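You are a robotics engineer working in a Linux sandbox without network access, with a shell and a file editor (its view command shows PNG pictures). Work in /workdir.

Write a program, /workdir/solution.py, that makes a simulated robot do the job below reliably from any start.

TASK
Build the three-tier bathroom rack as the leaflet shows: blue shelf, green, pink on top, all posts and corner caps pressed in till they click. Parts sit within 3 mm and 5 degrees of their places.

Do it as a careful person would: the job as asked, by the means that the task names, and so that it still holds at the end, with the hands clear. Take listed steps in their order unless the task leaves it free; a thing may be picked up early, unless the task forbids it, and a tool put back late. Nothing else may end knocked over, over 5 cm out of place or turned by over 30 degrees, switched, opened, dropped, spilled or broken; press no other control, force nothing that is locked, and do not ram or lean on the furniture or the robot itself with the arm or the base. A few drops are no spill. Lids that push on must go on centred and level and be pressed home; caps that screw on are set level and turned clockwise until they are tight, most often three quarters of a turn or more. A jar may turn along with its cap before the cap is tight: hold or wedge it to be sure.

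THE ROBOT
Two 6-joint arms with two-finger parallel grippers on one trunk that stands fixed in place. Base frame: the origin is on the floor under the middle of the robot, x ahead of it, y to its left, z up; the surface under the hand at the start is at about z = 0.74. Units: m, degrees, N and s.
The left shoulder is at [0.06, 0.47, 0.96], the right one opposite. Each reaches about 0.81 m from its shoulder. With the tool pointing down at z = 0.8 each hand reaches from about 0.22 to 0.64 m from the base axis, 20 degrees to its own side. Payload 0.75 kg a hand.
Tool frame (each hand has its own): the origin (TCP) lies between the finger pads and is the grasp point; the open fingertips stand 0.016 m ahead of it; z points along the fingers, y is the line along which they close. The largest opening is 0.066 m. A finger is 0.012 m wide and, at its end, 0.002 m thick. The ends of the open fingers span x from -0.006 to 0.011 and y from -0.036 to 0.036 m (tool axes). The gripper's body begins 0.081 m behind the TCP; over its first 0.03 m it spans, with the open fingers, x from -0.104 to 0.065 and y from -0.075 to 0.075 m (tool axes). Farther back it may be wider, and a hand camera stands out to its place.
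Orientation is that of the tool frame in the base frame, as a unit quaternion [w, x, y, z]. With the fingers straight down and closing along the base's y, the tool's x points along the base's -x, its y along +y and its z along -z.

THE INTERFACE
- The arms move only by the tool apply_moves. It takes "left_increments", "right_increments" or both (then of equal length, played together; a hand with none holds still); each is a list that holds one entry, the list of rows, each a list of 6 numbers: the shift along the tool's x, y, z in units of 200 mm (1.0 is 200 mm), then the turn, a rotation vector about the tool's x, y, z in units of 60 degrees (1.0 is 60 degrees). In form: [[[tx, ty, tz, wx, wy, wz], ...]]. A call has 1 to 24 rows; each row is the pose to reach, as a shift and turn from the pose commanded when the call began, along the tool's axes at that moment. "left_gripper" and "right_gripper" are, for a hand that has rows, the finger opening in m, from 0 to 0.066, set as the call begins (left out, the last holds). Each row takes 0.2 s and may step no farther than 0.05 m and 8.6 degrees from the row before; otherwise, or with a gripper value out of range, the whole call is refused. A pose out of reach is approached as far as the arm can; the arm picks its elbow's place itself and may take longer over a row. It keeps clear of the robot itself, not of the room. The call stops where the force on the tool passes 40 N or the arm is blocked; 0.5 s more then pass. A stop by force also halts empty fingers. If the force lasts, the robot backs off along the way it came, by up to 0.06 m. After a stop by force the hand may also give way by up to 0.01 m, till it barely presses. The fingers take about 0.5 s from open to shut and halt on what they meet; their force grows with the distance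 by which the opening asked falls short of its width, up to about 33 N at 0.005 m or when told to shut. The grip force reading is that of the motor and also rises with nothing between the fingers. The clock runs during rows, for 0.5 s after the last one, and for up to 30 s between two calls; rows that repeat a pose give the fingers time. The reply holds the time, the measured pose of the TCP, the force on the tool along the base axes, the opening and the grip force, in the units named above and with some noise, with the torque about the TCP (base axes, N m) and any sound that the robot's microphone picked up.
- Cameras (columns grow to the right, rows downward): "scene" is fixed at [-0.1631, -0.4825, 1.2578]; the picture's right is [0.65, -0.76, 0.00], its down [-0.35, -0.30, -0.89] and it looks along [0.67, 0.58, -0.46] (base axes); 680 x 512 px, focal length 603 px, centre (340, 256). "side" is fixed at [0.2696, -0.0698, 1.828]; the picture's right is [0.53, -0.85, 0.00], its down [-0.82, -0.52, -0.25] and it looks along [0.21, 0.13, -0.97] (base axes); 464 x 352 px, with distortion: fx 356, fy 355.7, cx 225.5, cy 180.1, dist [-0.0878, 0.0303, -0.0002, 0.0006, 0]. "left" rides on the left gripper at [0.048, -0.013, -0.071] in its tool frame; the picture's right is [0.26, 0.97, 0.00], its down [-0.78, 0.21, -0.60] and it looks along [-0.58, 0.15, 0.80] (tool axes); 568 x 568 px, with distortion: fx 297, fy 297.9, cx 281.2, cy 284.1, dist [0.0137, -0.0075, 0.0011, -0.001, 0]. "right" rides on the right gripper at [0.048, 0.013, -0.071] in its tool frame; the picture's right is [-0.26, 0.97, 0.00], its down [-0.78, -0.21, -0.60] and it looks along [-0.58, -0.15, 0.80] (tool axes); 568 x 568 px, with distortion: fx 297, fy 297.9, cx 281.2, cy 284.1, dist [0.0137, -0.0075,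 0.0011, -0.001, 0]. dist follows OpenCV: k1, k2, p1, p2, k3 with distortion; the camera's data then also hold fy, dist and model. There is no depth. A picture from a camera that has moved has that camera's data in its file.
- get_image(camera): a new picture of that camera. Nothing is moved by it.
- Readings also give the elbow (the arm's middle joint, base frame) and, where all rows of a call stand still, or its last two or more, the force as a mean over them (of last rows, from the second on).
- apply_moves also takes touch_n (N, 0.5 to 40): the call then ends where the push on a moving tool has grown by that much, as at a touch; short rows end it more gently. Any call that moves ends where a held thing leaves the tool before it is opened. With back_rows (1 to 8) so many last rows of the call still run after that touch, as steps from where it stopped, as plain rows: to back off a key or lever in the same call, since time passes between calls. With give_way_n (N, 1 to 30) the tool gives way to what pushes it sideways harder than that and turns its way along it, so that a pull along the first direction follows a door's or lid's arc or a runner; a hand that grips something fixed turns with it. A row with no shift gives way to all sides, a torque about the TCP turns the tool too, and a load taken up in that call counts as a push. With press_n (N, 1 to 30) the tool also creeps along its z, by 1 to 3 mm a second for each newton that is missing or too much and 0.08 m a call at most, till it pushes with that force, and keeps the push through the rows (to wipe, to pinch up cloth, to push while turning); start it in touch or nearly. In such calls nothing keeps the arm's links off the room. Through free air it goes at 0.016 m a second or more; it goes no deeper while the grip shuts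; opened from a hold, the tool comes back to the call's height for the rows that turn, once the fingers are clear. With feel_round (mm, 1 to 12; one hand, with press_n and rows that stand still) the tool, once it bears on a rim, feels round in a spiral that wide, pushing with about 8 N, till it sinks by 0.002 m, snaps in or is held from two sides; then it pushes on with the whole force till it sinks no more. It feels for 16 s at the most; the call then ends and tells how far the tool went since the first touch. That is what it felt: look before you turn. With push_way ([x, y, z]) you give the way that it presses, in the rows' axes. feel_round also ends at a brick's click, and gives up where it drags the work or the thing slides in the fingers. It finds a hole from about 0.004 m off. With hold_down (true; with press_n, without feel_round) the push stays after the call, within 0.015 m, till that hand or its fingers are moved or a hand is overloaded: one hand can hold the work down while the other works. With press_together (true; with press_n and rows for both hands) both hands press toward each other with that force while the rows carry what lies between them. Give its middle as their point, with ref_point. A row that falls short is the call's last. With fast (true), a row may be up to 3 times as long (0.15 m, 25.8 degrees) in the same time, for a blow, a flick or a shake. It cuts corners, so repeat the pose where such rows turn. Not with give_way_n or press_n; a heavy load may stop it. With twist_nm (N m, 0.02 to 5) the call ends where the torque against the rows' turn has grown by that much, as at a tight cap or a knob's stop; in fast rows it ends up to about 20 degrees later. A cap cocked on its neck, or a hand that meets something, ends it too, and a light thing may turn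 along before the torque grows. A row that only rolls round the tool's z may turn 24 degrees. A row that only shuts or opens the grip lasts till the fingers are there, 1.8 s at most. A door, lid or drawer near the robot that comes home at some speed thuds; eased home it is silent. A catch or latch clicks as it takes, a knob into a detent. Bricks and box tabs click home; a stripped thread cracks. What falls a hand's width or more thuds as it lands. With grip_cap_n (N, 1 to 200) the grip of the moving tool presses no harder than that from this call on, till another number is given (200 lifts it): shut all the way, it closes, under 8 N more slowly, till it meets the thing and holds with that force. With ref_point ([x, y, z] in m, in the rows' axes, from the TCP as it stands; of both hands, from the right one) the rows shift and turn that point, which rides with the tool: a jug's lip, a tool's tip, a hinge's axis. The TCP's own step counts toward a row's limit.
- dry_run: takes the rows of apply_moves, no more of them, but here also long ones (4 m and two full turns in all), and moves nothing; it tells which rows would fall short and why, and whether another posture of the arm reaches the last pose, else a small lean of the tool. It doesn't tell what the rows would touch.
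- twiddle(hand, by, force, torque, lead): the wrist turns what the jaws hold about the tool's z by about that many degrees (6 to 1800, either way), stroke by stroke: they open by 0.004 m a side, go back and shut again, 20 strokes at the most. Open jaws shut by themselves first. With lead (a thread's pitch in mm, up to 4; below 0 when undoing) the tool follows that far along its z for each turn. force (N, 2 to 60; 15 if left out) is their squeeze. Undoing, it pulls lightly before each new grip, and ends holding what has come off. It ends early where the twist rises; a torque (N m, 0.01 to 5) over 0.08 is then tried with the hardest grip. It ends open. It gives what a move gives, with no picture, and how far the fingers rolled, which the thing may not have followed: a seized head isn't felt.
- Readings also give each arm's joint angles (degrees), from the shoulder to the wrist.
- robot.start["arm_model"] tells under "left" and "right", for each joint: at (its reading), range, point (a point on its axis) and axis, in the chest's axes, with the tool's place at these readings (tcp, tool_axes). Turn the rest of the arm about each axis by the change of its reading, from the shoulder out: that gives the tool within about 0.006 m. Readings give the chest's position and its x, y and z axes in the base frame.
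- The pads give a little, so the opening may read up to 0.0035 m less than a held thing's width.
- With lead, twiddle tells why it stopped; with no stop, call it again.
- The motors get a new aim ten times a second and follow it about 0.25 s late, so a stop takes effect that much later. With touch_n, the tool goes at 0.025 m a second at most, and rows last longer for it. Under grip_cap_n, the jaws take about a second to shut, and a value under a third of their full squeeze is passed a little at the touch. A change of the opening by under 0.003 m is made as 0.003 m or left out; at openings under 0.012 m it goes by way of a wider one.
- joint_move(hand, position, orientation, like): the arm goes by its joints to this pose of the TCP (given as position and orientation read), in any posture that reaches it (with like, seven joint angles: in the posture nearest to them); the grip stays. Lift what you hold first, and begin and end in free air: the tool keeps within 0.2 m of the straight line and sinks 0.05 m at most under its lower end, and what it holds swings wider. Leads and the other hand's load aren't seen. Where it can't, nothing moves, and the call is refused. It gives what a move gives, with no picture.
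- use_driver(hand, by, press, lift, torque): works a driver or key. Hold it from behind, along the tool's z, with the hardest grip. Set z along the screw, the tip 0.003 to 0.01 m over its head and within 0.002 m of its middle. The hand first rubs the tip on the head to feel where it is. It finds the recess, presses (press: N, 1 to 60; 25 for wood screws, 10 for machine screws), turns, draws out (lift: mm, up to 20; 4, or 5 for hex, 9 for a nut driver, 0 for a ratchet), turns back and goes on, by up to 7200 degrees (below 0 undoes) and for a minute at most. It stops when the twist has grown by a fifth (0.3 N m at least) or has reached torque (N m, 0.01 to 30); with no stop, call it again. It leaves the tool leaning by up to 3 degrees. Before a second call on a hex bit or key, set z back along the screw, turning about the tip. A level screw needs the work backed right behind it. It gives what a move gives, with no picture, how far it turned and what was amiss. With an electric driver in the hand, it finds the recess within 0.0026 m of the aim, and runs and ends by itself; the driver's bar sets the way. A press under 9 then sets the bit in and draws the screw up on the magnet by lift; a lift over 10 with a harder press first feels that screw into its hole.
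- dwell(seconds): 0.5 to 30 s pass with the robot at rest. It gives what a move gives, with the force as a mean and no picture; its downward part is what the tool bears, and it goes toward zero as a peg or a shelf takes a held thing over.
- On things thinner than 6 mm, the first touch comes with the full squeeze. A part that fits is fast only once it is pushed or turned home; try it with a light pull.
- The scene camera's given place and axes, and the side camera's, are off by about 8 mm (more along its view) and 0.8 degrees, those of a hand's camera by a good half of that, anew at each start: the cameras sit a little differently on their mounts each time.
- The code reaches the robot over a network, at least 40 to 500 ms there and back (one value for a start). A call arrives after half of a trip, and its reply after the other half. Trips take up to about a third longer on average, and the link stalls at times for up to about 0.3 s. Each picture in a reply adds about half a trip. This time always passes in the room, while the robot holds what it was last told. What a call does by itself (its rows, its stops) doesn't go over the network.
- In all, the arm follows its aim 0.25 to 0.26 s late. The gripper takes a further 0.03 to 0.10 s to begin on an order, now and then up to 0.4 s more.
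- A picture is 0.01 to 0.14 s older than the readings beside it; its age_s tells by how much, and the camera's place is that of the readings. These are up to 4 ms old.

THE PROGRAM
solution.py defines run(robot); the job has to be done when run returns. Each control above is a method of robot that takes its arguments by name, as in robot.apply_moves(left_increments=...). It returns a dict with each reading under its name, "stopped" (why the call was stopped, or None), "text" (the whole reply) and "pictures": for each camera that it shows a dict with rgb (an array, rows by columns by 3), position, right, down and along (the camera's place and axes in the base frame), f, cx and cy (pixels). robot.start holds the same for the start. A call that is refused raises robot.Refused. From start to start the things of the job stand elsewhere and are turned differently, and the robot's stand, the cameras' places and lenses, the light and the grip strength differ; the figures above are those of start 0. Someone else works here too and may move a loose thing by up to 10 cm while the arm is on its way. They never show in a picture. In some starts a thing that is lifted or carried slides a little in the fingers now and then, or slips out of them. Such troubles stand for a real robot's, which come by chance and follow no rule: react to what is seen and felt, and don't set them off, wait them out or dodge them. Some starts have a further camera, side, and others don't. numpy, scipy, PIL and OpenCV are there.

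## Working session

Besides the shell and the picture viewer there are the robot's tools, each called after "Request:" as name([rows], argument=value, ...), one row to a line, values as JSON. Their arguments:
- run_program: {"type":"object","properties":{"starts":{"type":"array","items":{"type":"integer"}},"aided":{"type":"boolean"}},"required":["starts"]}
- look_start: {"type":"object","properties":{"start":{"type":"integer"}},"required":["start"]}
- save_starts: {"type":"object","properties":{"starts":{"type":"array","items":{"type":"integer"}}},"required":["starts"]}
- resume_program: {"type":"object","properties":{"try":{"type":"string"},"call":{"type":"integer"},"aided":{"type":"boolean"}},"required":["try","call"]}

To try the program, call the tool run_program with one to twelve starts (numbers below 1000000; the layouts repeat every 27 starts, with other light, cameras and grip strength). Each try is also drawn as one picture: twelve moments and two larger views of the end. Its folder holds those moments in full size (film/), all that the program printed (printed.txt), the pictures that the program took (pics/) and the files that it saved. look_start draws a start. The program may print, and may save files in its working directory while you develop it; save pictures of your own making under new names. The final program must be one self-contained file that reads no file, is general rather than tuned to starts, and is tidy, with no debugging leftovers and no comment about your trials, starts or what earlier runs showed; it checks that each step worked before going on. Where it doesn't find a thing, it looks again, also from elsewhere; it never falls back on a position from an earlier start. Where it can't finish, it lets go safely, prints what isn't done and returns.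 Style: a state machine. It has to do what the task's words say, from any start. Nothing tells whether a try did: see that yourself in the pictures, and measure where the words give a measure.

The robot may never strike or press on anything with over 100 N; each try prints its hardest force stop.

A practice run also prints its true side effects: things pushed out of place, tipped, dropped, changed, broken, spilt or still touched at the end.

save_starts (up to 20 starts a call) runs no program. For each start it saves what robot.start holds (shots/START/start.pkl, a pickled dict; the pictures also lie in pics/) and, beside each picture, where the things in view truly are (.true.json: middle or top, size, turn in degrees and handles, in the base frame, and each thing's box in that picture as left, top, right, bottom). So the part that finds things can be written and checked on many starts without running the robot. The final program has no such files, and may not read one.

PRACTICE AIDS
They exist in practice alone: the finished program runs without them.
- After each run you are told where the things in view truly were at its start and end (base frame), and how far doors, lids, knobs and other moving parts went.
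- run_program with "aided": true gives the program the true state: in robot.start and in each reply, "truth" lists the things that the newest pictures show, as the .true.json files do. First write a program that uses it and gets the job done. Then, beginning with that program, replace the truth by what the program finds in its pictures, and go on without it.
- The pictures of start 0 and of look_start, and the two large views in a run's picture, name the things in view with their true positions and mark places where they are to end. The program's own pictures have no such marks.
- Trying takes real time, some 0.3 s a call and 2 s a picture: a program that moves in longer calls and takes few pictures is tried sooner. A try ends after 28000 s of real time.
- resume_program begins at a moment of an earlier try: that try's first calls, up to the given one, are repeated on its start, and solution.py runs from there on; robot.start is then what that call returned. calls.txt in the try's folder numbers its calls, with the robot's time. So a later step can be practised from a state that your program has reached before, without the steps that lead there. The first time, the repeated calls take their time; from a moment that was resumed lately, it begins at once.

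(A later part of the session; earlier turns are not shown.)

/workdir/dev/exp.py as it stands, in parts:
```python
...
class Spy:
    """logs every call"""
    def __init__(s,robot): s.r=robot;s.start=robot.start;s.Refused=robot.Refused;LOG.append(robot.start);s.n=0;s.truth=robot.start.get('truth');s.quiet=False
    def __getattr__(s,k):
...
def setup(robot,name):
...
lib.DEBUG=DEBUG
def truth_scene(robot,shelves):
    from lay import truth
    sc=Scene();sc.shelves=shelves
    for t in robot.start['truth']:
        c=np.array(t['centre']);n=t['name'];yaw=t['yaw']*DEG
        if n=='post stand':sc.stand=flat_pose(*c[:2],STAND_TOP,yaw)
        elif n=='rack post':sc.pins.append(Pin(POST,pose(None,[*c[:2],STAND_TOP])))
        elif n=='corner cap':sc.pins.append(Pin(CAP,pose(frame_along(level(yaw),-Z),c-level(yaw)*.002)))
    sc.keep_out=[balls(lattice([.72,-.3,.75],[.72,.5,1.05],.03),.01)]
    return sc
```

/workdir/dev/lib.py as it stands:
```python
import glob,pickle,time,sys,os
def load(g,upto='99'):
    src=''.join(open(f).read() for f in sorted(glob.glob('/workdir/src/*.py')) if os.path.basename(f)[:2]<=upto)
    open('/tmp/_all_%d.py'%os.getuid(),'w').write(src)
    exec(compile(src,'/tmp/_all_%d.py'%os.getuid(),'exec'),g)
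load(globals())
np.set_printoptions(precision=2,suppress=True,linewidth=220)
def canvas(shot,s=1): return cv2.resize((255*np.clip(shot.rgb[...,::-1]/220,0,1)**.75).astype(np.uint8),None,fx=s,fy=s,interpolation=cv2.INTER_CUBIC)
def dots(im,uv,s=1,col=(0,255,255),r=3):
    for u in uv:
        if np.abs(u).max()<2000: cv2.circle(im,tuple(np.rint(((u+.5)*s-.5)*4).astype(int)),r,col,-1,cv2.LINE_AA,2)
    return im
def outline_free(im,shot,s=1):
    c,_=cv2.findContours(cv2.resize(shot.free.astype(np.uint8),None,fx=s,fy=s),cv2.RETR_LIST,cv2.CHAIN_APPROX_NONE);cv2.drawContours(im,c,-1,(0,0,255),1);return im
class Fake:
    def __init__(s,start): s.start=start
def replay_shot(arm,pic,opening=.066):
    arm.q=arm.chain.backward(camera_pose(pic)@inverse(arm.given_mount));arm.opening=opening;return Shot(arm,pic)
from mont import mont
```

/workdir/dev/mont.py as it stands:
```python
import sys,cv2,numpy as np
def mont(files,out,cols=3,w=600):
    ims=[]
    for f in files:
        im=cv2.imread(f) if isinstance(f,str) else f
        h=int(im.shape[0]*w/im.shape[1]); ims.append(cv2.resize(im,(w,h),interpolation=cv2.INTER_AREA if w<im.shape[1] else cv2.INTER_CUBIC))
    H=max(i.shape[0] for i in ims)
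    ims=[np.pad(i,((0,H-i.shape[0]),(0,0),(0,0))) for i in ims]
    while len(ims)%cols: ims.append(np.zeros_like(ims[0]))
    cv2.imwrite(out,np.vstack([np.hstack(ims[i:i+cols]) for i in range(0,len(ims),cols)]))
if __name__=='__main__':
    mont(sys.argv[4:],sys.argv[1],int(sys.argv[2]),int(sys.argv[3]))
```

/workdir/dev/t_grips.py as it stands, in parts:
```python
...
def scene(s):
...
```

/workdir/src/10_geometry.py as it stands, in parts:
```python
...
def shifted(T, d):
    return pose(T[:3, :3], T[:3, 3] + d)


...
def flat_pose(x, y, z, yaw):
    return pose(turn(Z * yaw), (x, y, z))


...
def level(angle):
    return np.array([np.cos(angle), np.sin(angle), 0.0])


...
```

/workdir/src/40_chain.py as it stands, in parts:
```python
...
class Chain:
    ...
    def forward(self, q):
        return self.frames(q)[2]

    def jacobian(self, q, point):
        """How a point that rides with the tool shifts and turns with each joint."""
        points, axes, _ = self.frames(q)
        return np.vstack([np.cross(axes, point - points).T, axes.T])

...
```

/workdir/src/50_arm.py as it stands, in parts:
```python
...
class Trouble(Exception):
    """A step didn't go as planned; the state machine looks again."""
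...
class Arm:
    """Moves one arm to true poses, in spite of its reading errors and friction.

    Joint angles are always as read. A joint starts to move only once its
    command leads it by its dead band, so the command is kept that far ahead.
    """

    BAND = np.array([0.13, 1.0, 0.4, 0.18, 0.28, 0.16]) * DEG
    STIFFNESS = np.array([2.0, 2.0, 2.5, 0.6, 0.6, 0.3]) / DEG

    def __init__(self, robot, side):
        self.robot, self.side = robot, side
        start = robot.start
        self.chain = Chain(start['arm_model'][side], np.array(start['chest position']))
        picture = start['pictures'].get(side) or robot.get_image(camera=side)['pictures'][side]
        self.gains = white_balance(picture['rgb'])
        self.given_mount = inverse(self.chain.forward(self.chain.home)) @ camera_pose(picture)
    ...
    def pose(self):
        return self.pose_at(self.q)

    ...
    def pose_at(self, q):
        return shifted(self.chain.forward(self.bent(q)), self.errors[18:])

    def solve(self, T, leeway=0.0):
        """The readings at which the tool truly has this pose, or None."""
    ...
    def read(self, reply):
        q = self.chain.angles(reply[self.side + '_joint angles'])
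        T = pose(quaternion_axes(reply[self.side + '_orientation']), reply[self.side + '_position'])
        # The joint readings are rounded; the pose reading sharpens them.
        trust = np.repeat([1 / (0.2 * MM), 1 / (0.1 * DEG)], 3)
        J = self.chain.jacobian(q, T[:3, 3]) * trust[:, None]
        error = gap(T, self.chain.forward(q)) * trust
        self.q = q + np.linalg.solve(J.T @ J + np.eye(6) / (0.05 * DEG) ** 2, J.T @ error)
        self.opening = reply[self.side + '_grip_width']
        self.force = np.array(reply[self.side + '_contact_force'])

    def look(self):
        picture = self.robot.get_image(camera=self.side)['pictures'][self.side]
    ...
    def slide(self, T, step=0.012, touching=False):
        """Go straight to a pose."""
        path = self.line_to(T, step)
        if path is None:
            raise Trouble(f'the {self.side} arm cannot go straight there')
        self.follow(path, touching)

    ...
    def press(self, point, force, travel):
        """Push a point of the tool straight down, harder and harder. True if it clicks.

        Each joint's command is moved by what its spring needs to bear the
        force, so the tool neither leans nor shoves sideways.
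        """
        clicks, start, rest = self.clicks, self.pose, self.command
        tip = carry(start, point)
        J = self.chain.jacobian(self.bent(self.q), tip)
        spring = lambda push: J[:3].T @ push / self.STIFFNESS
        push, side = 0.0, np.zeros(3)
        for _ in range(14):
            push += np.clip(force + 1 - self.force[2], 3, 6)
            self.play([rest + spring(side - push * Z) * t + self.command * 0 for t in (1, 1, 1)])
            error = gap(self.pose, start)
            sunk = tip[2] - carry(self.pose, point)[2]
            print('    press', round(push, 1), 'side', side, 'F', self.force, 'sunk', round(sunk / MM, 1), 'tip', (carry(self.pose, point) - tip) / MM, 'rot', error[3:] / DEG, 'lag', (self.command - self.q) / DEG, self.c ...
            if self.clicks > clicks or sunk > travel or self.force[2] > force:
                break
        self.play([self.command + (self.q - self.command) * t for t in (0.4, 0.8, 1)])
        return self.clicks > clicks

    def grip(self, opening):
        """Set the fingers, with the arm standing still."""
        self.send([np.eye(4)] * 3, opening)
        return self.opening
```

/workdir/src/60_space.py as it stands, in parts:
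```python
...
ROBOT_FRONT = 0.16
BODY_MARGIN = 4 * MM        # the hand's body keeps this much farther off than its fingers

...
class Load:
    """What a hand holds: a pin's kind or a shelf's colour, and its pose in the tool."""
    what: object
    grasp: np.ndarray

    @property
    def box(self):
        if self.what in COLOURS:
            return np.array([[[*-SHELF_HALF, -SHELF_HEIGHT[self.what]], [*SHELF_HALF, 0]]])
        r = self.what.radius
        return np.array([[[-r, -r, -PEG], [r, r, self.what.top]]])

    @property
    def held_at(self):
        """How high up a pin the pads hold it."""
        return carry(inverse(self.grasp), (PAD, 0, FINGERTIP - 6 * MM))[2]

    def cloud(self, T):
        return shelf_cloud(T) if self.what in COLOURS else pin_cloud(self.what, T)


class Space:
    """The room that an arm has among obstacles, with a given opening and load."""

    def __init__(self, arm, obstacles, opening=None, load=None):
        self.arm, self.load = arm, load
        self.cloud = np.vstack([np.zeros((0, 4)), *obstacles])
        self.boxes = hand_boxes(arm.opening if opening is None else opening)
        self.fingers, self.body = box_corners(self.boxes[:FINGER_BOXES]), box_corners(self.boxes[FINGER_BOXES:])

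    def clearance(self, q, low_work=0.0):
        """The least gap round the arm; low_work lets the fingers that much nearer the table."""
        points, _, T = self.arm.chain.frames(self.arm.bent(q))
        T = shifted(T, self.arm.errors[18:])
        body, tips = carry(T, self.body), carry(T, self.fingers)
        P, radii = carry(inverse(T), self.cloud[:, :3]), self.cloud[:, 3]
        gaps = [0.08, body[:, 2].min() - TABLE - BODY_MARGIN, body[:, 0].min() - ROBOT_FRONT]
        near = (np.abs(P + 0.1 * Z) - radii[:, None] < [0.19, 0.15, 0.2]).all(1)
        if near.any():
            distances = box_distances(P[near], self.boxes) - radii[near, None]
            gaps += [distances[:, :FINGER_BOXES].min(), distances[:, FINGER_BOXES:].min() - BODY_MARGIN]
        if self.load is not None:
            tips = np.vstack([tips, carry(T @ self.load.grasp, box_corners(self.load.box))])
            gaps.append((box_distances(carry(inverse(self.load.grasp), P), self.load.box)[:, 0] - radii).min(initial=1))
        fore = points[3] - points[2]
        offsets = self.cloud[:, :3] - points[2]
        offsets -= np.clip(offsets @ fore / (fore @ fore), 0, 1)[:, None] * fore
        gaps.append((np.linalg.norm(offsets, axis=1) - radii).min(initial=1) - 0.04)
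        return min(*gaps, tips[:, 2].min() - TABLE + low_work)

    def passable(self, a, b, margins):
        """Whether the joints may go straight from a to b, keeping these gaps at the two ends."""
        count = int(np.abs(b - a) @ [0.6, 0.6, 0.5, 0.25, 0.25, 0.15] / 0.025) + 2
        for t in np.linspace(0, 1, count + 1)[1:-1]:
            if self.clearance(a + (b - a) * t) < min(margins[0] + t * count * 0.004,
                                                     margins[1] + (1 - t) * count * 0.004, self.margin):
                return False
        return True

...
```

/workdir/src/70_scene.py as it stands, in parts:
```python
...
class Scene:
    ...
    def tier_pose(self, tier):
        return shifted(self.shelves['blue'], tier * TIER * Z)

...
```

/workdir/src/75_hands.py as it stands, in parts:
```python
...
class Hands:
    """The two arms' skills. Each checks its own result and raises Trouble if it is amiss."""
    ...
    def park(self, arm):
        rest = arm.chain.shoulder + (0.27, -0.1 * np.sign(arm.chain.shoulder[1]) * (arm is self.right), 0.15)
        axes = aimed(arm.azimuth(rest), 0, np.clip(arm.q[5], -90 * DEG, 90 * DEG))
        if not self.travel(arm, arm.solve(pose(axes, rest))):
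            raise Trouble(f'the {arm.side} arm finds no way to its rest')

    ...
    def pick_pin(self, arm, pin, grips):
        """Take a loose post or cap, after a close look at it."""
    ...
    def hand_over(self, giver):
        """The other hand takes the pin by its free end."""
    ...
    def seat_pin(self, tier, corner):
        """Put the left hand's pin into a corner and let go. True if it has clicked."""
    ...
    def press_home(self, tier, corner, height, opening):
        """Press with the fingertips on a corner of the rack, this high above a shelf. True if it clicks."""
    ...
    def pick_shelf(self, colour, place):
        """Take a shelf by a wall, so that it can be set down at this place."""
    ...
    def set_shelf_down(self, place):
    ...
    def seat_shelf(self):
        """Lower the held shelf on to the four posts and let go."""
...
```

View /workdir/runs/016_start4/film.png

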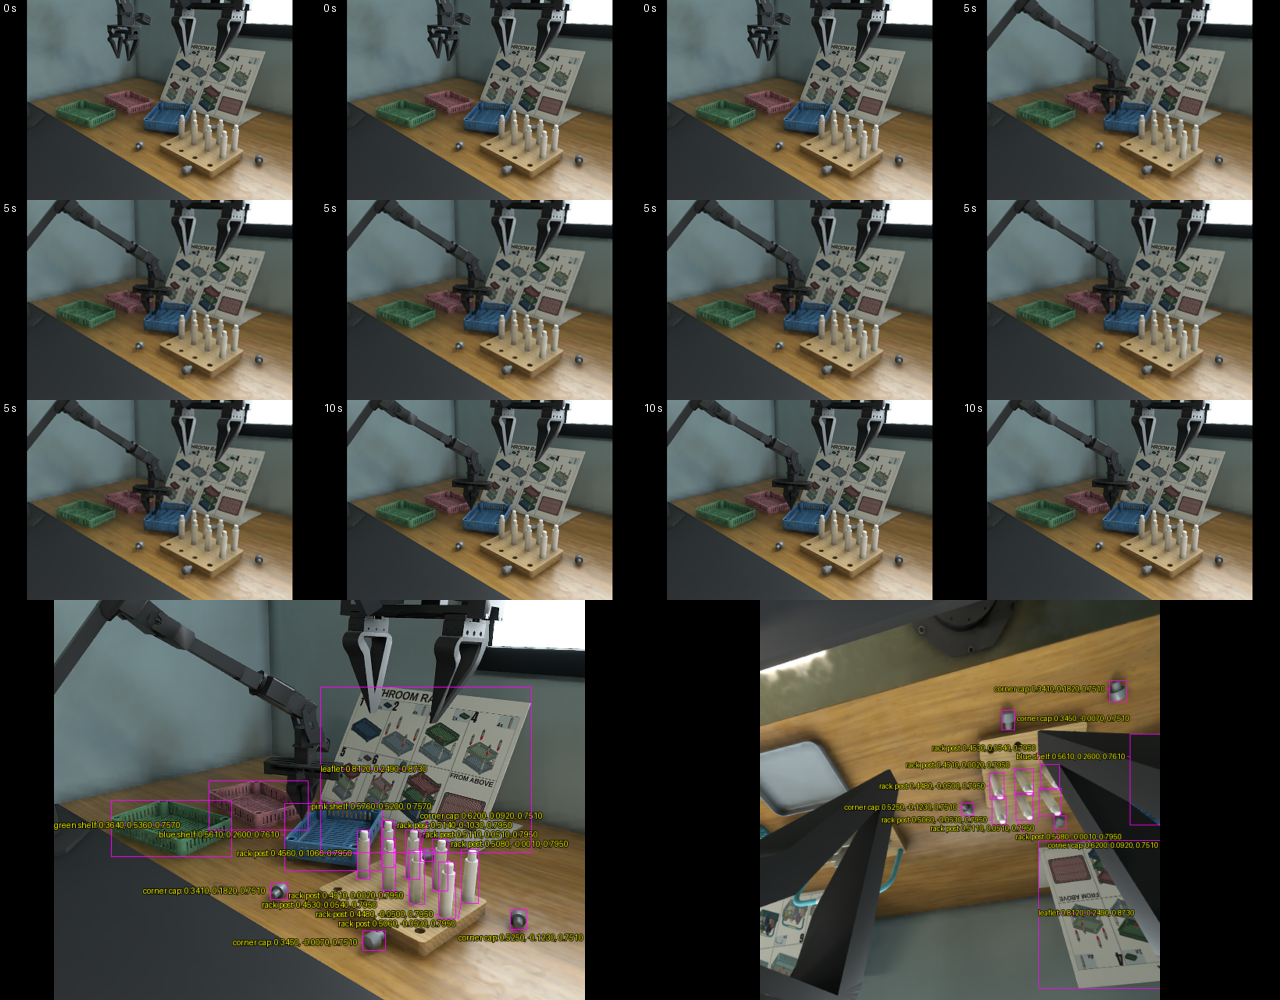

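```bash
cd /workdir && cat >> dev/exp.py <<'E'

import io
class _P(pickle.Pickler):
    def persistent_id(s,o):
        if isinstance(o,Spy):return 'robot'
        if o is POST:return 'POST'
        if o is CAP:return 'CAP'
def checkpoint(robot,obj):
    _P(open(f'ck_{robot.n+getattr(robot,"n0",0)}.pkl','wb')).dump(obj);print('checkpoint',robot.n+getattr(robot,"n0",0))
def restore(robot,run,call):
    class U(pickle.Unpickler):
        def persistent_load(s,k):return {'robot':robot,'POST':POST,'CAP':CAP}[k]
    robot.n0=call
    return U(open(glob.glob(f'/workdir/runs/{run}*/ck_{call}.pkl')[0],'rb')).load()
def retruth(robot,H):
    robot.get_image(camera='scene');t=truth_scene(robot,{},robot.truth)
    for c in H.scene.shelves:
        for x in robot.truth:
            if x['name']==c+' shelf' and x['centre'][2]<.78:H.scene.shelves[c]=flat_pose(*x['centre'][:2],TABLE+SHELF_HEIGHT[c],x['yaw']*DEG)
def retry(robot,H,f,n=3):
    for k in range(n):
        try:return f()
        except Trouble as e:
            print('TROUBLE',e);a=H.left
            if 'left the tool' in str(e):
                if a.load.what in COLOURS:H.scene.shelves[a.load.what]=np.eye(4)
                a.load=None;a.grip(.03)
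            a.slide(shifted(a.pose,.05*Z));retruth(robot,H)
    raise Trouble('gave up')
E
sed -i 's/^def truth_scene(robot,shelves):/def truth_scene(robot,shelves,tr=None):/; s/for t in robot.start\[.truth.\]:/for t in tr or robot.start["truth"]:/' dev/exp.py
sed -i 's/def __init__(s,robot): s.r=robot;/def __init__(s,robot): s.n0=0;s.r=robot;/' dev/exp.py
cat > solution.py <<'E'
import sys;sys.path.insert(0,'/workdir/dev')
from exp import *
def run(robot):
    robot=Spy(robot);robot.quiet=True
    L,R,sh=setup(robot,'4');robot.quiet=True
    sc=truth_scene(robot,sh);H=Hands(robot,sc);H.left,H.right=L,R
    site=flat_pose(.43,.31,.782,10*DEG)
    retry(robot,H,lambda:(H.pick_shelf('blue',site),H.set_shelf_down(site)));checkpoint(robot,H)
    posts=sorted([p for p in sc.pins if p.kind is POST],key=lambda p:p.pose[1,3])
    H.pick_pin(L,posts[-1],STAND_GRIPS);checkpoint(robot,H);print('clicked',H.seat_pin(0,0),robot.n);checkpoint(robot,H)
    H.pick_pin(R,posts[0],STAND_GRIPS);checkpoint(robot,H);H.hand_over(R);H.park(R);checkpoint(robot,H);print('clicked',H.seat_pin(0,1),robot.n);checkpoint(robot,H)
E
```

```text
(no output)
```

Request:
run_program(starts=[4], aided=true)

```text
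start 4: the program crashed; ended at 102 s after 61 calls; force stops 0; side effects: rk post3 is still touched; picture: runs/017_start4/film.png
truly, at the start (base frame, m): blue shelf middle [0.563, 0.258, 0.761], turned 27.0 degrees; green shelf middle [0.364, 0.536, 0.757], turned 100.0 degrees; pink shelf middle [0.576, 0.52, 0.757], turned 84.0 degrees; rack post middle [0.514, 0.103, 0.795], turned 87.0 degrees; rack post middle [0.511, 0.051, 0.795], turned 87.0 degrees; rack post middle [0.508, -0.001, 0.795], turned 87.0 degrees; rack post middle [0.506, -0.053, 0.795], turned 87.0 degrees; rack post middle [0.456, 0.106, 0.795], turned 87.0 degrees; rack post middle [0.453, 0.054, 0.795], turned 87.0 degrees; rack post middle [0.451, 0.002, 0.795], turned 87.0 degrees; rack post middle [0.448, -0.05, 0.795], turned 87.0 degrees; corner cap middle [0.525, -0.123, 0.751], turned -154.0 degrees; corner cap middle [0.345, -0.007, 0.751], turned -92.0 degrees; corner cap middle [0.62, 0.092, 0.751], turned -26.0 degrees; corner cap middle [0.341, 0.182, 0.751], turned -161.0 degrees; post stand middle [0.452, 0.028, 0.751], turned -93.0 degrees
truly, at the end (base frame, m): blue shelf middle [0.428, 0.311, 0.761], turned 10.0 degrees; green shelf middle [0.364, 0.536, 0.757], turned 100.0 degrees; pink shelf middle [0.576, 0.52, 0.757], turned 84.0 degrees; rack post middle [0.513, 0.102, 0.795], turned 87.0 degrees; rack post middle [0.51, 0.05, 0.795], turned 87.0 degrees; rack post middle [0.507, -0.002, 0.795], turned 87.0 degrees; rack post middle [0.378, -0.009, 1.053], turned 109.0 degrees; rack post middle [0.51, 0.385, 0.815], turned -107.0 degrees; rack post middle [0.452, 0.053, 0.795], turned 87.0 degrees; rack post middle [0.449, 0.001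, 0.795], turned 87.0 degrees; rack post middle [0.447, -0.05, 0.795], turned 87.0 degrees; corner cap middle [0.525, -0.123, 0.751], turned -154.0 degrees; corner cap middle [0.345, -0.007, 0.751], turned -92.0 degrees; corner cap middle [0.62, 0.092, 0.751], turned -26.0 degrees; corner cap middle [0.341, 0.182, 0.751], turned -161.0 degrees; post stand middle [0.451, 0.027, 0.751], turned -93.0 degrees
  1.82] in tool [  2.1  -70.53  43.24]
TROUBLE the blue shelf is not where it was
  [2] shelf blue share 0.74 hits 295 moved(tool) [-3.34 -3.21 -0.15] [-0.16  0.03 -0.39] in tool [-1.03 67.03 46.89]
  [3] held blue share 0.66 hits 77 moved(tool) [0.02 0.87 0.37] [ 0.12 -0.13  0.24] in tool [ 3.36 68.98 -8.87]
  [4] held blue share 0.59 hits 71 moved(tool) [-0.07  0.11  0.3 ] [0.18 0.   0.01] in tool [ 3.29 69.09 -8.57]
checkpoint 17
  [5] pick post share 0.98 hits 113 moved(tool) [-1.36 -3.05 -0.78] [-0.08 -0.25 -0.  ] in tool [  3.97  -4.59 109.99]
  [6] gauge post share 0.96 hits 131 moved(tool) [ 0.51  0.6  -0.52] [0.59 0.07 0.01] in tool [ 3.7  -0.26 59.15]
checkpoint 25
  [7] gauge post share 0.94 hits 128 moved(tool) [ 0.08  0.19 -0.22] [-0.27 -0.07 -0.02] in tool [ 3.79 -0.07 58.93]
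  [8] tier blue share 0.76 hits 159 moved(tool) [ 1.15  0.86 -0.13] [0.41 0.13 0.21] in tool [-102.36    3.08  101.2 ]
  feel_in 1.14 0.006 [0.5  0.07 6.02] [ 2.7 -0.2  2.6]
  feel_in 1.14 0 [0.77 0.08 2.26] [-0.2 -0.6  7.4]
   # 35 l t 50.6 rows 3 p [507.7 384.6 842.1] F [5.5, -1.3, 22.7] w 0.0164 30.0  ['heard: snap']
    press 6.0 side [0. 0. 0.] F [ 5.5 -1.3 22.7] sunk 1.3 tip [ 0.33  0.64 -1.32] rot [-0.12 -0.16  0.07] lag [ 0.06  2.49  1.2  -0.15 -0.23  0.17] 1
clicked True 38
checkpoint 38
  [9] pick post share 0.87 hits 124 moved(tool) [-1.69 -1.54 -0.64] [ 0.08 -0.7  -0.02] in tool [  7.23  -2.89 108.2 ]
  [10] gauge post share 0.71 hits 108 moved(tool) [-0.73 -0.31  0.52] [-0.1  -0.68 -0.01] in tool [ 9.22  0.06 57.9 ]
checkpoint 47
handover [ 41.92  46.15  91.69 134.78 104.12  87.34] [ 0.38 -0.03  1.04] [ -45.07   18.65   72.8   -33.19   59.85 -111.76]
  [11] take post share 0.76 hits 84 moved(tool) [-0.36  0.95  0.91] [-0.17 -0.34  0.  ] in tool [  3.72  -0.71 115.51]
Traceback (most recent call last):
  File "solution.py", line 11, in run
    H.pick_pin(R,posts[0],STAND_GRIPS);checkpoint(robot,H);H.hand_over(R);H.park(R);checkpoint(robot,H);print('clicked',H.seat_pin(0,1),robot.n);checkpoint(robot,H)
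                                                                          ~~~~~~^^^
  File "/tmp/_all_1000.py", line 1283, in park
    raise Trouble(f'the {arm.side} arm finds no way to its rest')
lib.Trouble: the right arm finds no way to its rest
```

```bash
cd /workdir && head -8 runs/017_start4/printed.txt; ls runs/017_start4; cd runs/017_start4 && python3 ../../dev/mont.py /workdir/v/m.png 3 500 d001_shelf.jpg d005_pick.jpg d007_gauge.jpg d008_tier.jpg d010_gauge.jpg d011_take.jpg
```

```text
  [1] shelf blue share 0.13 hits 33 moved(tool) [-1.03  0.01  1.4 ] [0.15 0.   1.82] in tool [  2.1  -70.53  43.24]
TROUBLE the blue shelf is not where it was
  [2] shelf blue share 0.74 hits 295 moved(tool) [-3.34 -3.21 -0.15] [-0.16  0.03 -0.39] in tool [-1.03 67.03 46.89]
  [3] held blue share 0.66 hits 77 moved(tool) [0.02 0.87 0.37] [ 0.12 -0.13  0.24] in tool [ 3.36 68.98 -8.87]
  [4] held blue share 0.59 hits 71 moved(tool) [-0.07  0.11  0.3 ] [0.18 0.   0.01] in tool [ 3.29 69.09 -8.57]
checkpoint 17
  [5] pick post share 0.98 hits 113 moved(tool) [-1.36 -3.05 -0.78] [-0.08 -0.25 -0.  ] in tool [  3.97  -4.59 109.99]
  [6] gauge post share 0.96 hits 131 moved(tool) [ 0.51  0.6  -0.52] [0.59 0.07 0.01] in tool [ 3.7  -0.26 59.15]
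calls.txt
ck_17.pkl
ck_25.pkl
ck_38.pkl
ck_47.pkl
d001.pkl
d001_shelf.jpg
d002.pkl
d002_shelf.jpg
d003.pkl
d003_held.jpg
d004.pkl
d004_held.jpg
d005.pkl
d005_pick.jpg
d006.pkl
d006_gauge.jpg
d007.pkl
d007_gauge.jpg
d008.pkl
d008_tier.jpg
d009.pkl
d009_pick.jpg
d010.pkl
d010_gauge.jpg
d011.pkl
d011_take.jpg
film
film.png
pics
printed.txt
solution.py
```

View /workdir/runs/017_start4/film.png

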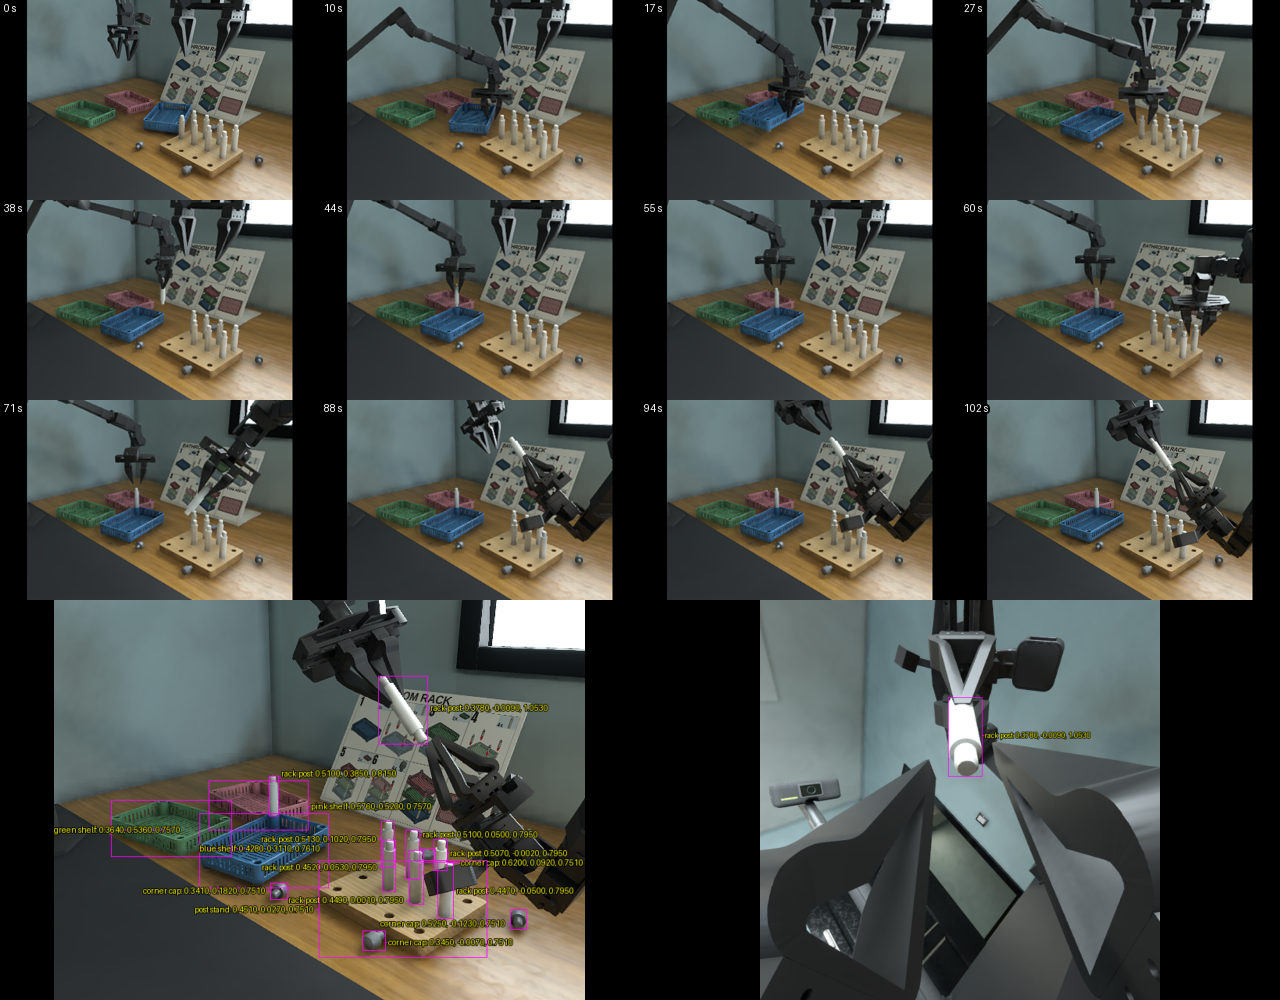

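View /workdir/v/m.png

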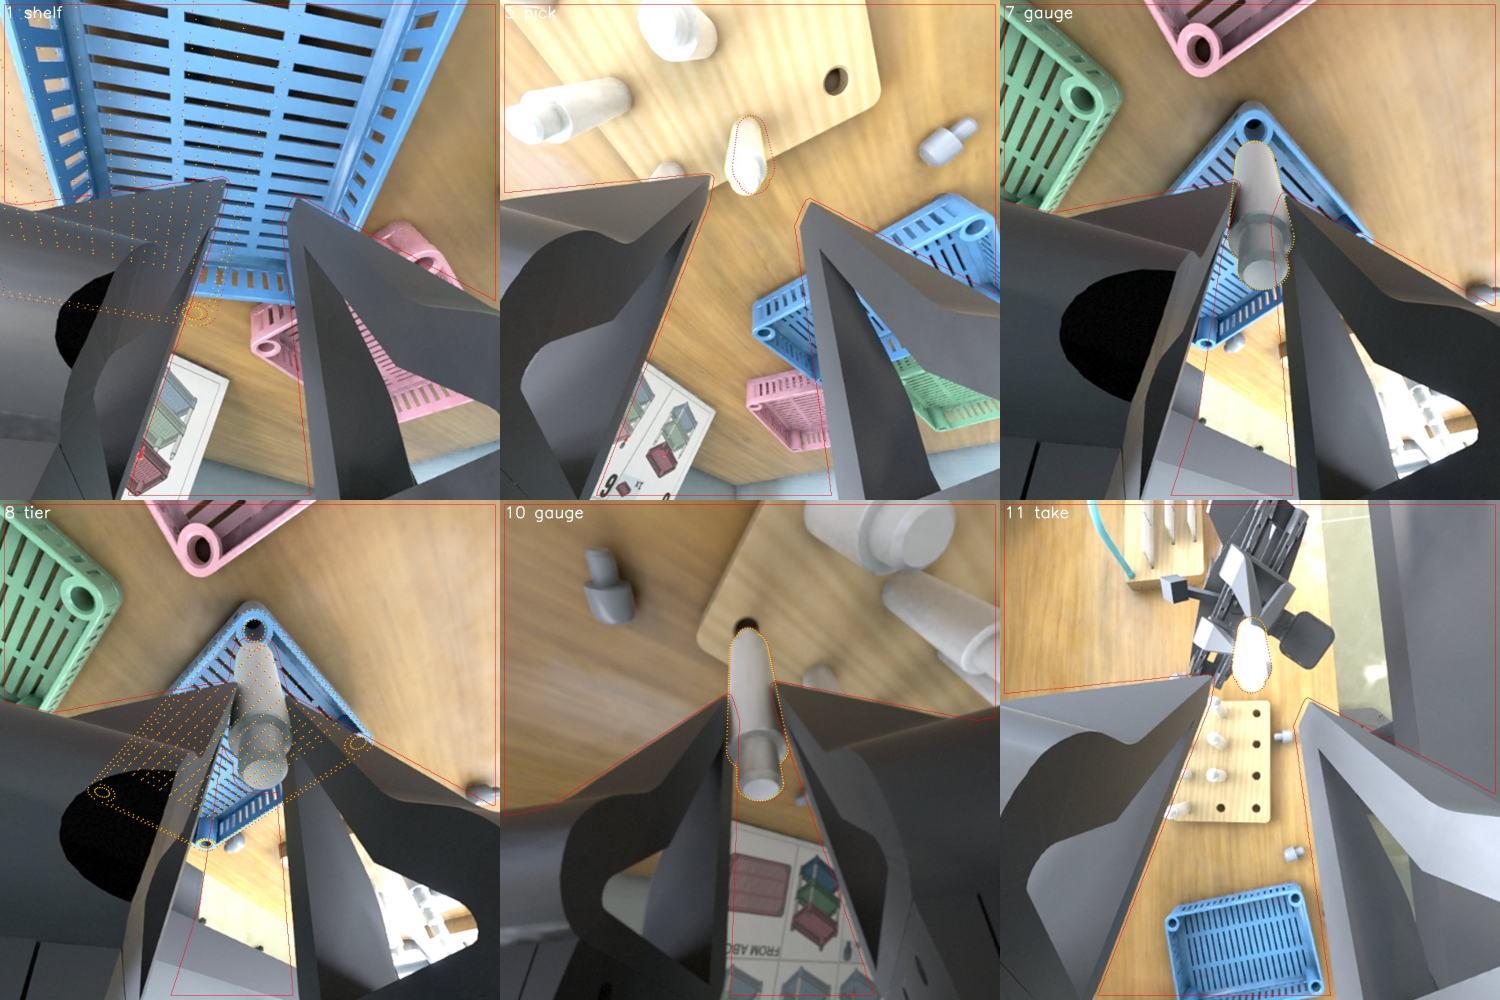

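```bash
cd /workdir && python3 - <<'E'
p='src/60_space.py';s=open(p).read()
a=s.index("    def passable(self, a, b, margins):");
s=s[:a]+'''    @property
    def margin(self):
        return 0.02 if self.arm.calibrated else 0.05

    def passable(self, a, b):
        """Whether the joints may go straight from a to b; close to an end, the gap may be as small as there."""
        count = int(joint_distance(a, b) / 0.025) + 2
        first, last = (self.clearance(q) - 0.006 for q in (a, b))
        return all(self.clearance(a + (b - a) * k / count)
                   > min(first + k * 0.004, last + (count - k) * 0.004, self.margin) for k in range(1, count))

    def raised(self, q, lift):
        """The same tool axes, higher up, and drawn in if the reach needs it."""
        T = self.arm.pose_at(q)
        for inward in (0, 0.03, 0.06, 0.1, 0.15, 0.2):
            higher = self.arm.solve(shifted(T, lift * Z - inward * level(q[0])))
            if higher is not None and np.abs(higher - q).max() < 100 * DEG:
                return higher
        return q

    def route(self, goal):
        """Joint angles to pass on the way to a goal, or None."""
        start = self.arm.q
        for up, down in ((0, 0), (0.06, 0), (0, 0.06), (0.06, 0.06), (0.13, 0.06), (0.06, 0.13), (0.13, 0.13),
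                         (0.24, 0.13), (0.13, 0.24), (0.24, 0.24)):
            stops = [self.raised(q, lift) for q, lift in ((start, up), (goal, down)) if lift]
            if all(self.clearance(q) > self.margin for q in stops) and all(
                    self.passable(a, b) for a, b in zip([start] + stops, stops + [goal])):
                return stops + [goal]
        return self.search(start, goal)

    def search(self, start, goal):
        """Grow ways at random from both ends till two of them meet."""
        random, sides, chain = np.random.default_rng(0), ([[start]], [[goal]]), self.arm.chain
        for n in range(1500):
            own, other = sides[n % 2], sides[1 - n % 2]
            way = own[random.integers(len(own))]
            q = np.clip(way[-1] + random.normal(size=6) * random.uniform(0.03, 0.15) / SWEEP, chain.low, chain.high)
            if self.clearance(q) > self.margin and self.passable(way[-1], q):
                own.append(way + [q])
                rest = min(other, key=lambda rest: joint_distance(q, rest[-1]))
                if self.passable(q, rest[-1]):
                    return self.shortened((own[-1] + rest[::-1])[::1 - 2 * (n % 2)])[1:]
        return None

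    def shortened(self, path):
        if len(path) < 3:
            return path
        k = next(k for k in range(len(path) - 1, 0, -1) if k == 1 or self.passable(path[0], path[k]))
        return path[:1] + self.shortened(path[k:])


'''
s=s.replace('''class Space:
''','''def joint_distance(a, b):
    return np.abs(b - a) @ SWEEP


class Space:
''')
s=s.replace('''BODY_MARGIN = 4 * MM ''','''ROOM_HALF_WIDTH = 0.84
SWEEP = np.array([0.6, 0.6, 0.5, 0.25, 0.25, 0.15])     # how far the hand moves as each joint turns
BODY_MARGIN = 4 * MM ''')
s=s.replace("gaps = [0.08, body[:, 2].min() - TABLE - BODY_MARGIN, body[:, 0].min() - ROBOT_FRONT]","""gaps = [0.08, body[:, 2].min() - TABLE - BODY_MARGIN, body[:, 0].min() - ROBOT_FRONT,
                ROOM_HALF_WIDTH - np.abs(body[:, 1]).max()]""")
open(p,'w').write(s)
p='src/50_arm.py';s=open(p).read()
s=s.replace("STIFFNESS = np.array([2.0, 2.0, 2.5, 0.6, 0.6, 0.3]) / DEG","STIFFNESS = np.array([4.0, 4.2, 5.0, 1.2, 1.2, 0.6]) / DEG")
s=s.replace("""        self.force = np.array(reply[self.side + '_contact_force'])
""","""        self.force = np.array(reply[self.side + '_contact_force'])
        self.moment = np.array(reply[self.side + '_moment'])
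""")
s=s.replace("'lag', (self.command - self.q) / DEG,","'lag', (self.command - self.q) / DEG, 'tau', -self.chain.jacobian(self.q, self.chain.forward(self.q)[:3, 3]).T @ np.r_[self.force, self.moment],")
open(p,'w').write(s)
E
cat > solution.py <<'E'
import sys;sys.path.insert(0,'/workdir/dev')
from exp import *
def post(robot,H,tier,corner):
    sc=H.scene;L,R=H.left,H.right
    if R.load is None and L.load is None:
        posts=sorted([p for p in sc.pins if p.kind is POST],key=lambda p:p.pose[1,3])
        H.pick_pin(L,posts[-1],STAND_GRIPS)
    if R.load:H.hand_over(R);H.park(R)
    c=H.seat_pin(tier,corner);print('clicked',c)
    if not c:print('home',H.press_home(tier,corner,POST.top,0.))
    checkpoint(robot,H)
def run(robot):
    robot=Spy(robot);robot.quiet=True
    H=restore(robot,'017',47)
    for k in (1,2,3):post(robot,H,0,k)
    H.pick_shelf('green',H.scene.tier_pose(1));checkpoint(robot,H)
    H.seat_shelf();checkpoint(robot,H)
    for k in (0,2,1,3):print('corner',k,H.press_home(1,k,0,.015))
    checkpoint(robot,H)
E
```

```text
(no output)
```

Request:
resume_program(try="017_start4", call=47, aided=true)

```text
start 4: the program crashed; ended at 225 s after 98 calls; force stops 0; side effects: none; picture: runs/018_start4/film.png
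truly, at the start (base frame, m): blue shelf middle [0.563, 0.258, 0.761], turned 27.0 degrees; green shelf middle [0.364, 0.536, 0.757], turned 100.0 degrees; pink shelf middle [0.576, 0.52, 0.757], turned 84.0 degrees; rack post middle [0.514, 0.103, 0.795], turned 87.0 degrees; rack post middle [0.511, 0.051, 0.795], turned 87.0 degrees; rack post middle [0.508, -0.001, 0.795], turned 87.0 degrees; rack post middle [0.506, -0.053, 0.795], turned 87.0 degrees; rack post middle [0.456, 0.106, 0.795], turned 87.0 degrees; rack post middle [0.453, 0.054, 0.795], turned 87.0 degrees; rack post middle [0.451, 0.002, 0.795], turned 87.0 degrees; rack post middle [0.448, -0.05, 0.795], turned 87.0 degrees; corner cap middle [0.525, -0.123, 0.751], turned -154.0 degrees; corner cap middle [0.345, -0.007, 0.751], turned -92.0 degrees; corner cap middle [0.62, 0.092, 0.751], turned -26.0 degrees; corner cap middle [0.341, 0.182, 0.751], turned -161.0 degrees; post stand middle [0.452, 0.028, 0.751], turned -93.0 degrees
truly, at the end (base frame, m): 
58.36]
  [19] tier blue share 0.60 hits 133 moved(tool) [ 0.27 -0.08 -2.47] [ 0.94 -0.27  0.04] in tool [-82.79  75.62  91.34]
  feel_in 0.46 0.006 [0.13 0.19 5.87] [ 3.2 -0.9  3.7]
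  feel_in 0.46 0 [-0.23  0.03  0.52] [ 2.4 -1.4  2.6]
    press 6.0 side [0. 0. 0.] F [-1.9  0.9  8.7] sunk 1.8 tip [-0.49  0.26 -1.77] rot [-0.15  0.13  0.11] lag [0.09 1.84 0.45 0.02 0.06 0.18] tau [-0.04  4.32  1.93 -0.03 -0.17 -0.02] 0
    press 12.0 side [0. 0. 0.] F [ 5.4 -2.7 16. ] sunk 2.0 tip [-0.56  0.35 -2.01] rot [-0.15  0.11  0.12] lag [0.09 2.6  0.71 0.06 0.26 0.18] tau [0.19 8.71 6.37 0.27 1.25 0.02] 0
   # 88 l t 208.2 rows 3 p [529.7 272.8 840.4] F [6.2, -1.5, 17.2] w 0.0166 30.0  ['heard: snap']
    press 17.0 side [0. 0. 0.] F [ 6.2 -1.5 17.2] sunk 3.2 tip [-0.89  0.81 -3.18] rot [-0.1   0.23  0.27] lag [0.06 3.09 0.99 0.09 0.35 0.31] tau [-0.52  9.35  6.79  0.15  1.31  0.02] 1
clicked True
checkpoint 138
  [20] shelf green share 0.75 hits 298 moved(tool) [ 1.27 -4.01 -0.25] [-0.04 -0.03 -0.16] in tool [ 2.72 65.19 45.83]
   # 98 l t 224.5 rows 5 p [430.4 550.2 797.3] F [-0.2, 0.4, 0.0] w 0.0 21.0  ['stopped in row 5 (left hand): the held thing left the tool; the commanded pose is now the measured one']
Traceback (most recent call last):
  File "solution.py", line 16, in run
    H.pick_shelf('green',H.scene.tier_pose(1));checkpoint(robot,H)
    ~~~~~~~~~~~~^^^^^^^^^^^^^^^^^^^^^^^^^^^^^^
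  File "/tmp/_all_1000.py", line 1558, in pick_shelf
    arm.slide(shifted(arm.pose, 0.03 * Z), 0.008)
    ~~~~~~~~~^^^^^^^^^^^^^^^^^^^^^^^^^^^^^^^^^^^^
  File "/tmp/_all_1000.py", line 836, in slide
    self.follow(path, touching)
    ~~~~~~~~~~~^^^^^^^^^^^^^^^^
  File "/tmp/_all_1000.py", line 795, in follow
    self.play(commands + commands[-1:], opening)
    ~~~~~~~~~^^^^^^^^^^^^^^^^^^^^^^^^^^^^^^^^^^^
  File "/tmp/_all_1000.py", line 781, in play
    self.send([back @ self.chain.forward(q) for q in chunk], opening)
    ~~~~~~~~~^^^^^^^^^^^^^^^^^^^^^^^^^^^^^^^^^^^^^^^^^^^^^^^^^^^^^^^^
  File "/tmp/_all_1000.py", line 769, in send
    raise Trouble(f"the {self.side} arm was stopped: {reply['stopped'] or 'out of reach'}")
lib.Trouble: the left arm was stopped: stopped in row 5 (left hand): the held thing left the tool; the commanded pose is now the measured one
```

```bash
cd /workdir && cut -c1-260 runs/018_start4/printed.txt | head -60; tail -14 runs/018_start4/calls.txt
```

```text
handover [ 41.92  46.15  91.69 134.78 104.12  87.34] [ 0.38 -0.03  1.04] [ -45.07   18.65   72.8   -33.19   59.85 -111.76]
  [1] take post share 0.80 hits 89 moved(tool) [-0.22  0.59  0.45] [-0.07 -0.53 -0.  ] in tool [  4.7   -1.94 113.83]
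  [2] gauge post share 0.97 hits 126 moved(tool) [0.17 0.47 0.75] [-0.43 -0.02 -0.  ] in tool [ 2.92  0.88 61.2 ]
  [3] tier blue share 0.70 hits 185 moved(tool) [-0.24 -0.14 -0.02] [-0.12  0.05 -0.11] in tool [-102.72    1.63  105.77]
  feel_in 1.14 0.006 [-0.36 -0.06  5.61] [ 2.2 -0.4  4. ]
  feel_in 1.14 0 [-0.23  0.02  2.14] [-1.3  0.3 11. ]
   # 26 l t 127.2 rows 3 p [327.4 353.7 843.9] F [2.2, -1.2, 17.6] w 0.0164 29.7  ['heard: snap']
    press 6.0 side [0. 0. 0.] F [ 2.2 -1.2 17.6] sunk 1.4 tip [ 0.51  0.36 -1.36] rot [ 0.01 -0.15 -0.04] lag [ 0.1   1.36  0.74  0.04 -0.34 -0.3 ] tau [0.01 5.13 4.43 0.11 0.15 0.06] 1
clicked True
checkpoint 76
  [4] pick post share 0.85 hits 121 moved(tool) [-2.56  1.09 -0.68] [-0.03 -0.22  0.01] in tool [  6.02   1.02 108.84]
  [5] gauge post share 0.87 hits 135 moved(tool) [-1.11  1.03  2.24] [-0.1  -0.51  0.01] in tool [12.98  0.15 62.37]
  [6] gauge post share 0.95 hits 149 moved(tool) [ 0.1   0.05 -0.22] [-0.08 -0.1   0.03] in tool [13.08  0.2  62.15]
  [7] tier blue share 0.70 hits 151 moved(tool) [ 0.   -0.04 -0.48] [ 0.19  0.2  -0.02] in tool [-83.92  35.71 121.68]
  feel_in 0.93 0.006 [ 0.63 -0.72  6.22] [ 1.5 -1.8  5. ]
  feel_in 0.93 0 [ 1.18 -1.04  1.29] [ 0.5 -2.  11.4]
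   # 47 l t 157.2 rows 3 p [350.  240.8 846.5] F [0.5, -2.2, 13.9] w 0.0164 30.0  ['heard: snap']
    press 6.0 side [0. 0. 0.] F [ 0.5 -2.2 13.9] sunk 0.8 tip [-0.43  0.28 -0.83] rot [ 0.01 -0.03 -0.11] lag [ 0.16  1.54  0.55 -0.04  0.11 -0.22] tau [ 0.42  5.05  3.77 -0.1   0.19  0.06] 1
clicked True
checkpoint 97
  [8] pick post share 0.89 hits 101 moved(tool) [-1.03 -2.35 -0.92] [-0.17 -0.36 -0.  ] in tool [  3.54  -3.4  111.85]
  [9] gauge post share 0.97 hits 131 moved(tool) [ 0.82 -0.52 -0.07] [0.68 0.02 0.01] in tool [ 3.08 -0.17 59.  ]
  [10] gauge post share 0.93 hits 126 moved(tool) [-0.    0.05  0.05] [-0.03  0.09  0.01] in tool [ 3.07 -0.12 59.06]
  [11] tier blue share 0.57 hits 130 moved(tool) [ 3.93 -0.52 -2.16] [ 0.82 -0.26 -0.32] in tool [-76.58  71.5   96.79]
  feel_in 0.98 0.006 [ 3.45 -1.23 12.05] [ 3.2 -1.3 14. ]
  [12] gauge post share 0.93 hits 121 moved(tool) [-1.08  0.87 -0.26] [-1.05 -1.33 -0.01] in tool [ 1.99  0.74 58.8 ]
  [13] tier blue share 0.63 hits 153 moved(tool) [ 0.23  0.38 -1.9 ] [ 0.62 -1.17  0.05] in tool [-76.17  76.62  98.69]
  feel_in 1.07 0.006 [ 1.19 -0.82 12.89] [ 1.  -1.2 11.5]
  [14] gauge post share 0.94 hits 114 moved(tool) [-1.45  0.11  0.05] [-0.12 -1.51  0.  ] in tool [ 0.54  0.85 58.85]
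  [15] tier blue share 0.63 hits 154 moved(tool) [ 0.44 -0.33 -2.06] [ 0.61 -1.15  0.09] in tool [-76.85  77.61  95.97]
  feel_in 1.04 0.006 [ 3.52 -2.51 13.66] [ 6.7 -3.6 15.7]
  [16] gauge post share 0.92 hits 102 moved(tool) [-1.59  0.05 -0.3 ] [-0.08 -1.79 -0.01] in tool [-1.05  0.91 58.55]
  [17] tier blue share 0.60 hits 130 moved(tool) [-0.25 -0.21 -2.34] [ 0.57 -0.94 -0.09] in tool [-80.81  79.17  92.89]
  feel_in 1.16 0.006 [ 2.18 -2.7  13.12] [ 4.5 -0.6 14.3]
  [18] gauge post share 0.97 hits 103 moved(tool) [-0.93 -0.09 -0.19] [ 0.14 -0.99  0.01] in tool [-1.98  0.81 58.36]
  [19] tier blue share 0.60 hits 133 moved(tool) [ 0.27 -0.08 -2.47] [ 0.94 -0.27  0.04] in tool [-82.79  75.62  91.34]
  feel_in 0.46 0.006 [0.13 0.19 5.87] [ 3.2 -0.9  3.7]
  feel_in 0.46 0 [-0.23  0.03  0.52] [ 2.4 -1.4  2.6]
    press 6.0 side [0. 0. 0.] F [-1.9  0.9  8.7] sunk 1.8 tip [-0.49  0.26 -1.77] rot [-0.15  0.13  0.11] lag [0.09 1.84 0.45 0.02 0.06 0.18] tau [-0.04  4.32  1.93 -0.03 -0.17 -0.02] 0
    press 12.0 side [0. 0. 0.] F [ 5.4 -2.7 16. ] sunk 2.0 tip [-0.56  0.35 -2.01] rot [-0.15  0.11  0.12] lag [0.09 2.6  0.71 0.06 0.26 0.18] tau [0.19 8.71 6.37 0.27 1.25 0.02] 0
   # 88 l t 208.2 rows 3 p [529.7 272.8 840.4] F [6.2, -1.5, 17.2] w 0.0166 30.0  ['heard: snap']
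    press 17.0 side [0. 0. 0.] F [ 6.2 -1.5 17.2] sunk 3.2 tip [-0.89  0.81 -3.18] rot [-0.1   0.23  0.27] lag [0.06 3.09 0.99 0.09 0.35 0.31] tau [-0.52  9.35  6.79  0.15  1.31  0.02] 1
clicked True
checkpoint 138
  [20] shelf green share 0.75 hits 298 moved(tool) [ 1.27 -4.01 -0.25] [-0.04 -0.03 -0.16] in tool [ 2.72 65.19 45.83]
   # 98 l t 224.5 rows 5 p [430.4 550.2 797.3] F [-0.2, 0.4, 0.0] w 0.0 21.0  ['stopped in row 5 (left hand): the held thing left the tool; the commanded pose is now the measured one']
Traceback (most recent call last):
  File "solution.py", line 16, in run
    H.pick_shelf('green',H.scene.tier_pose(1));checkpoint(robot,H)
    ~~~~~~~~~~~~^^^^^^^^^^^^^^^^^^^^^^^^^^^^^^
  File "/tmp/_all_1000.py", line 1558, in pick_shelf
    arm.slide(shifted(arm.pose, 0.03 * Z), 0.008)
    ~~~~~~~~~^^^^^^^^^^^^^^^^^^^^^^^^^^^^^^^^^^^^
  File "/tmp/_all_1000.py", line 836, in slide
    self.follow(path, touching)
    ~~~~~~~~~~~^^^^^^^^^^^^^^^^
132 204.6 s apply_moves
133 205.8 s apply_moves
134 207.0 s apply_moves
135 208.2 s apply_moves
136 209.4 s apply_moves
137 210.8 s apply_moves
138 212.4 s apply_moves
139 217.2 s apply_moves
140 217.3 s get_image
141 219.2 s apply_moves
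142 220.2 s apply_moves
143 221.2 s apply_moves
144 222.6 s apply_moves
145 224.5 s apply_moves
```

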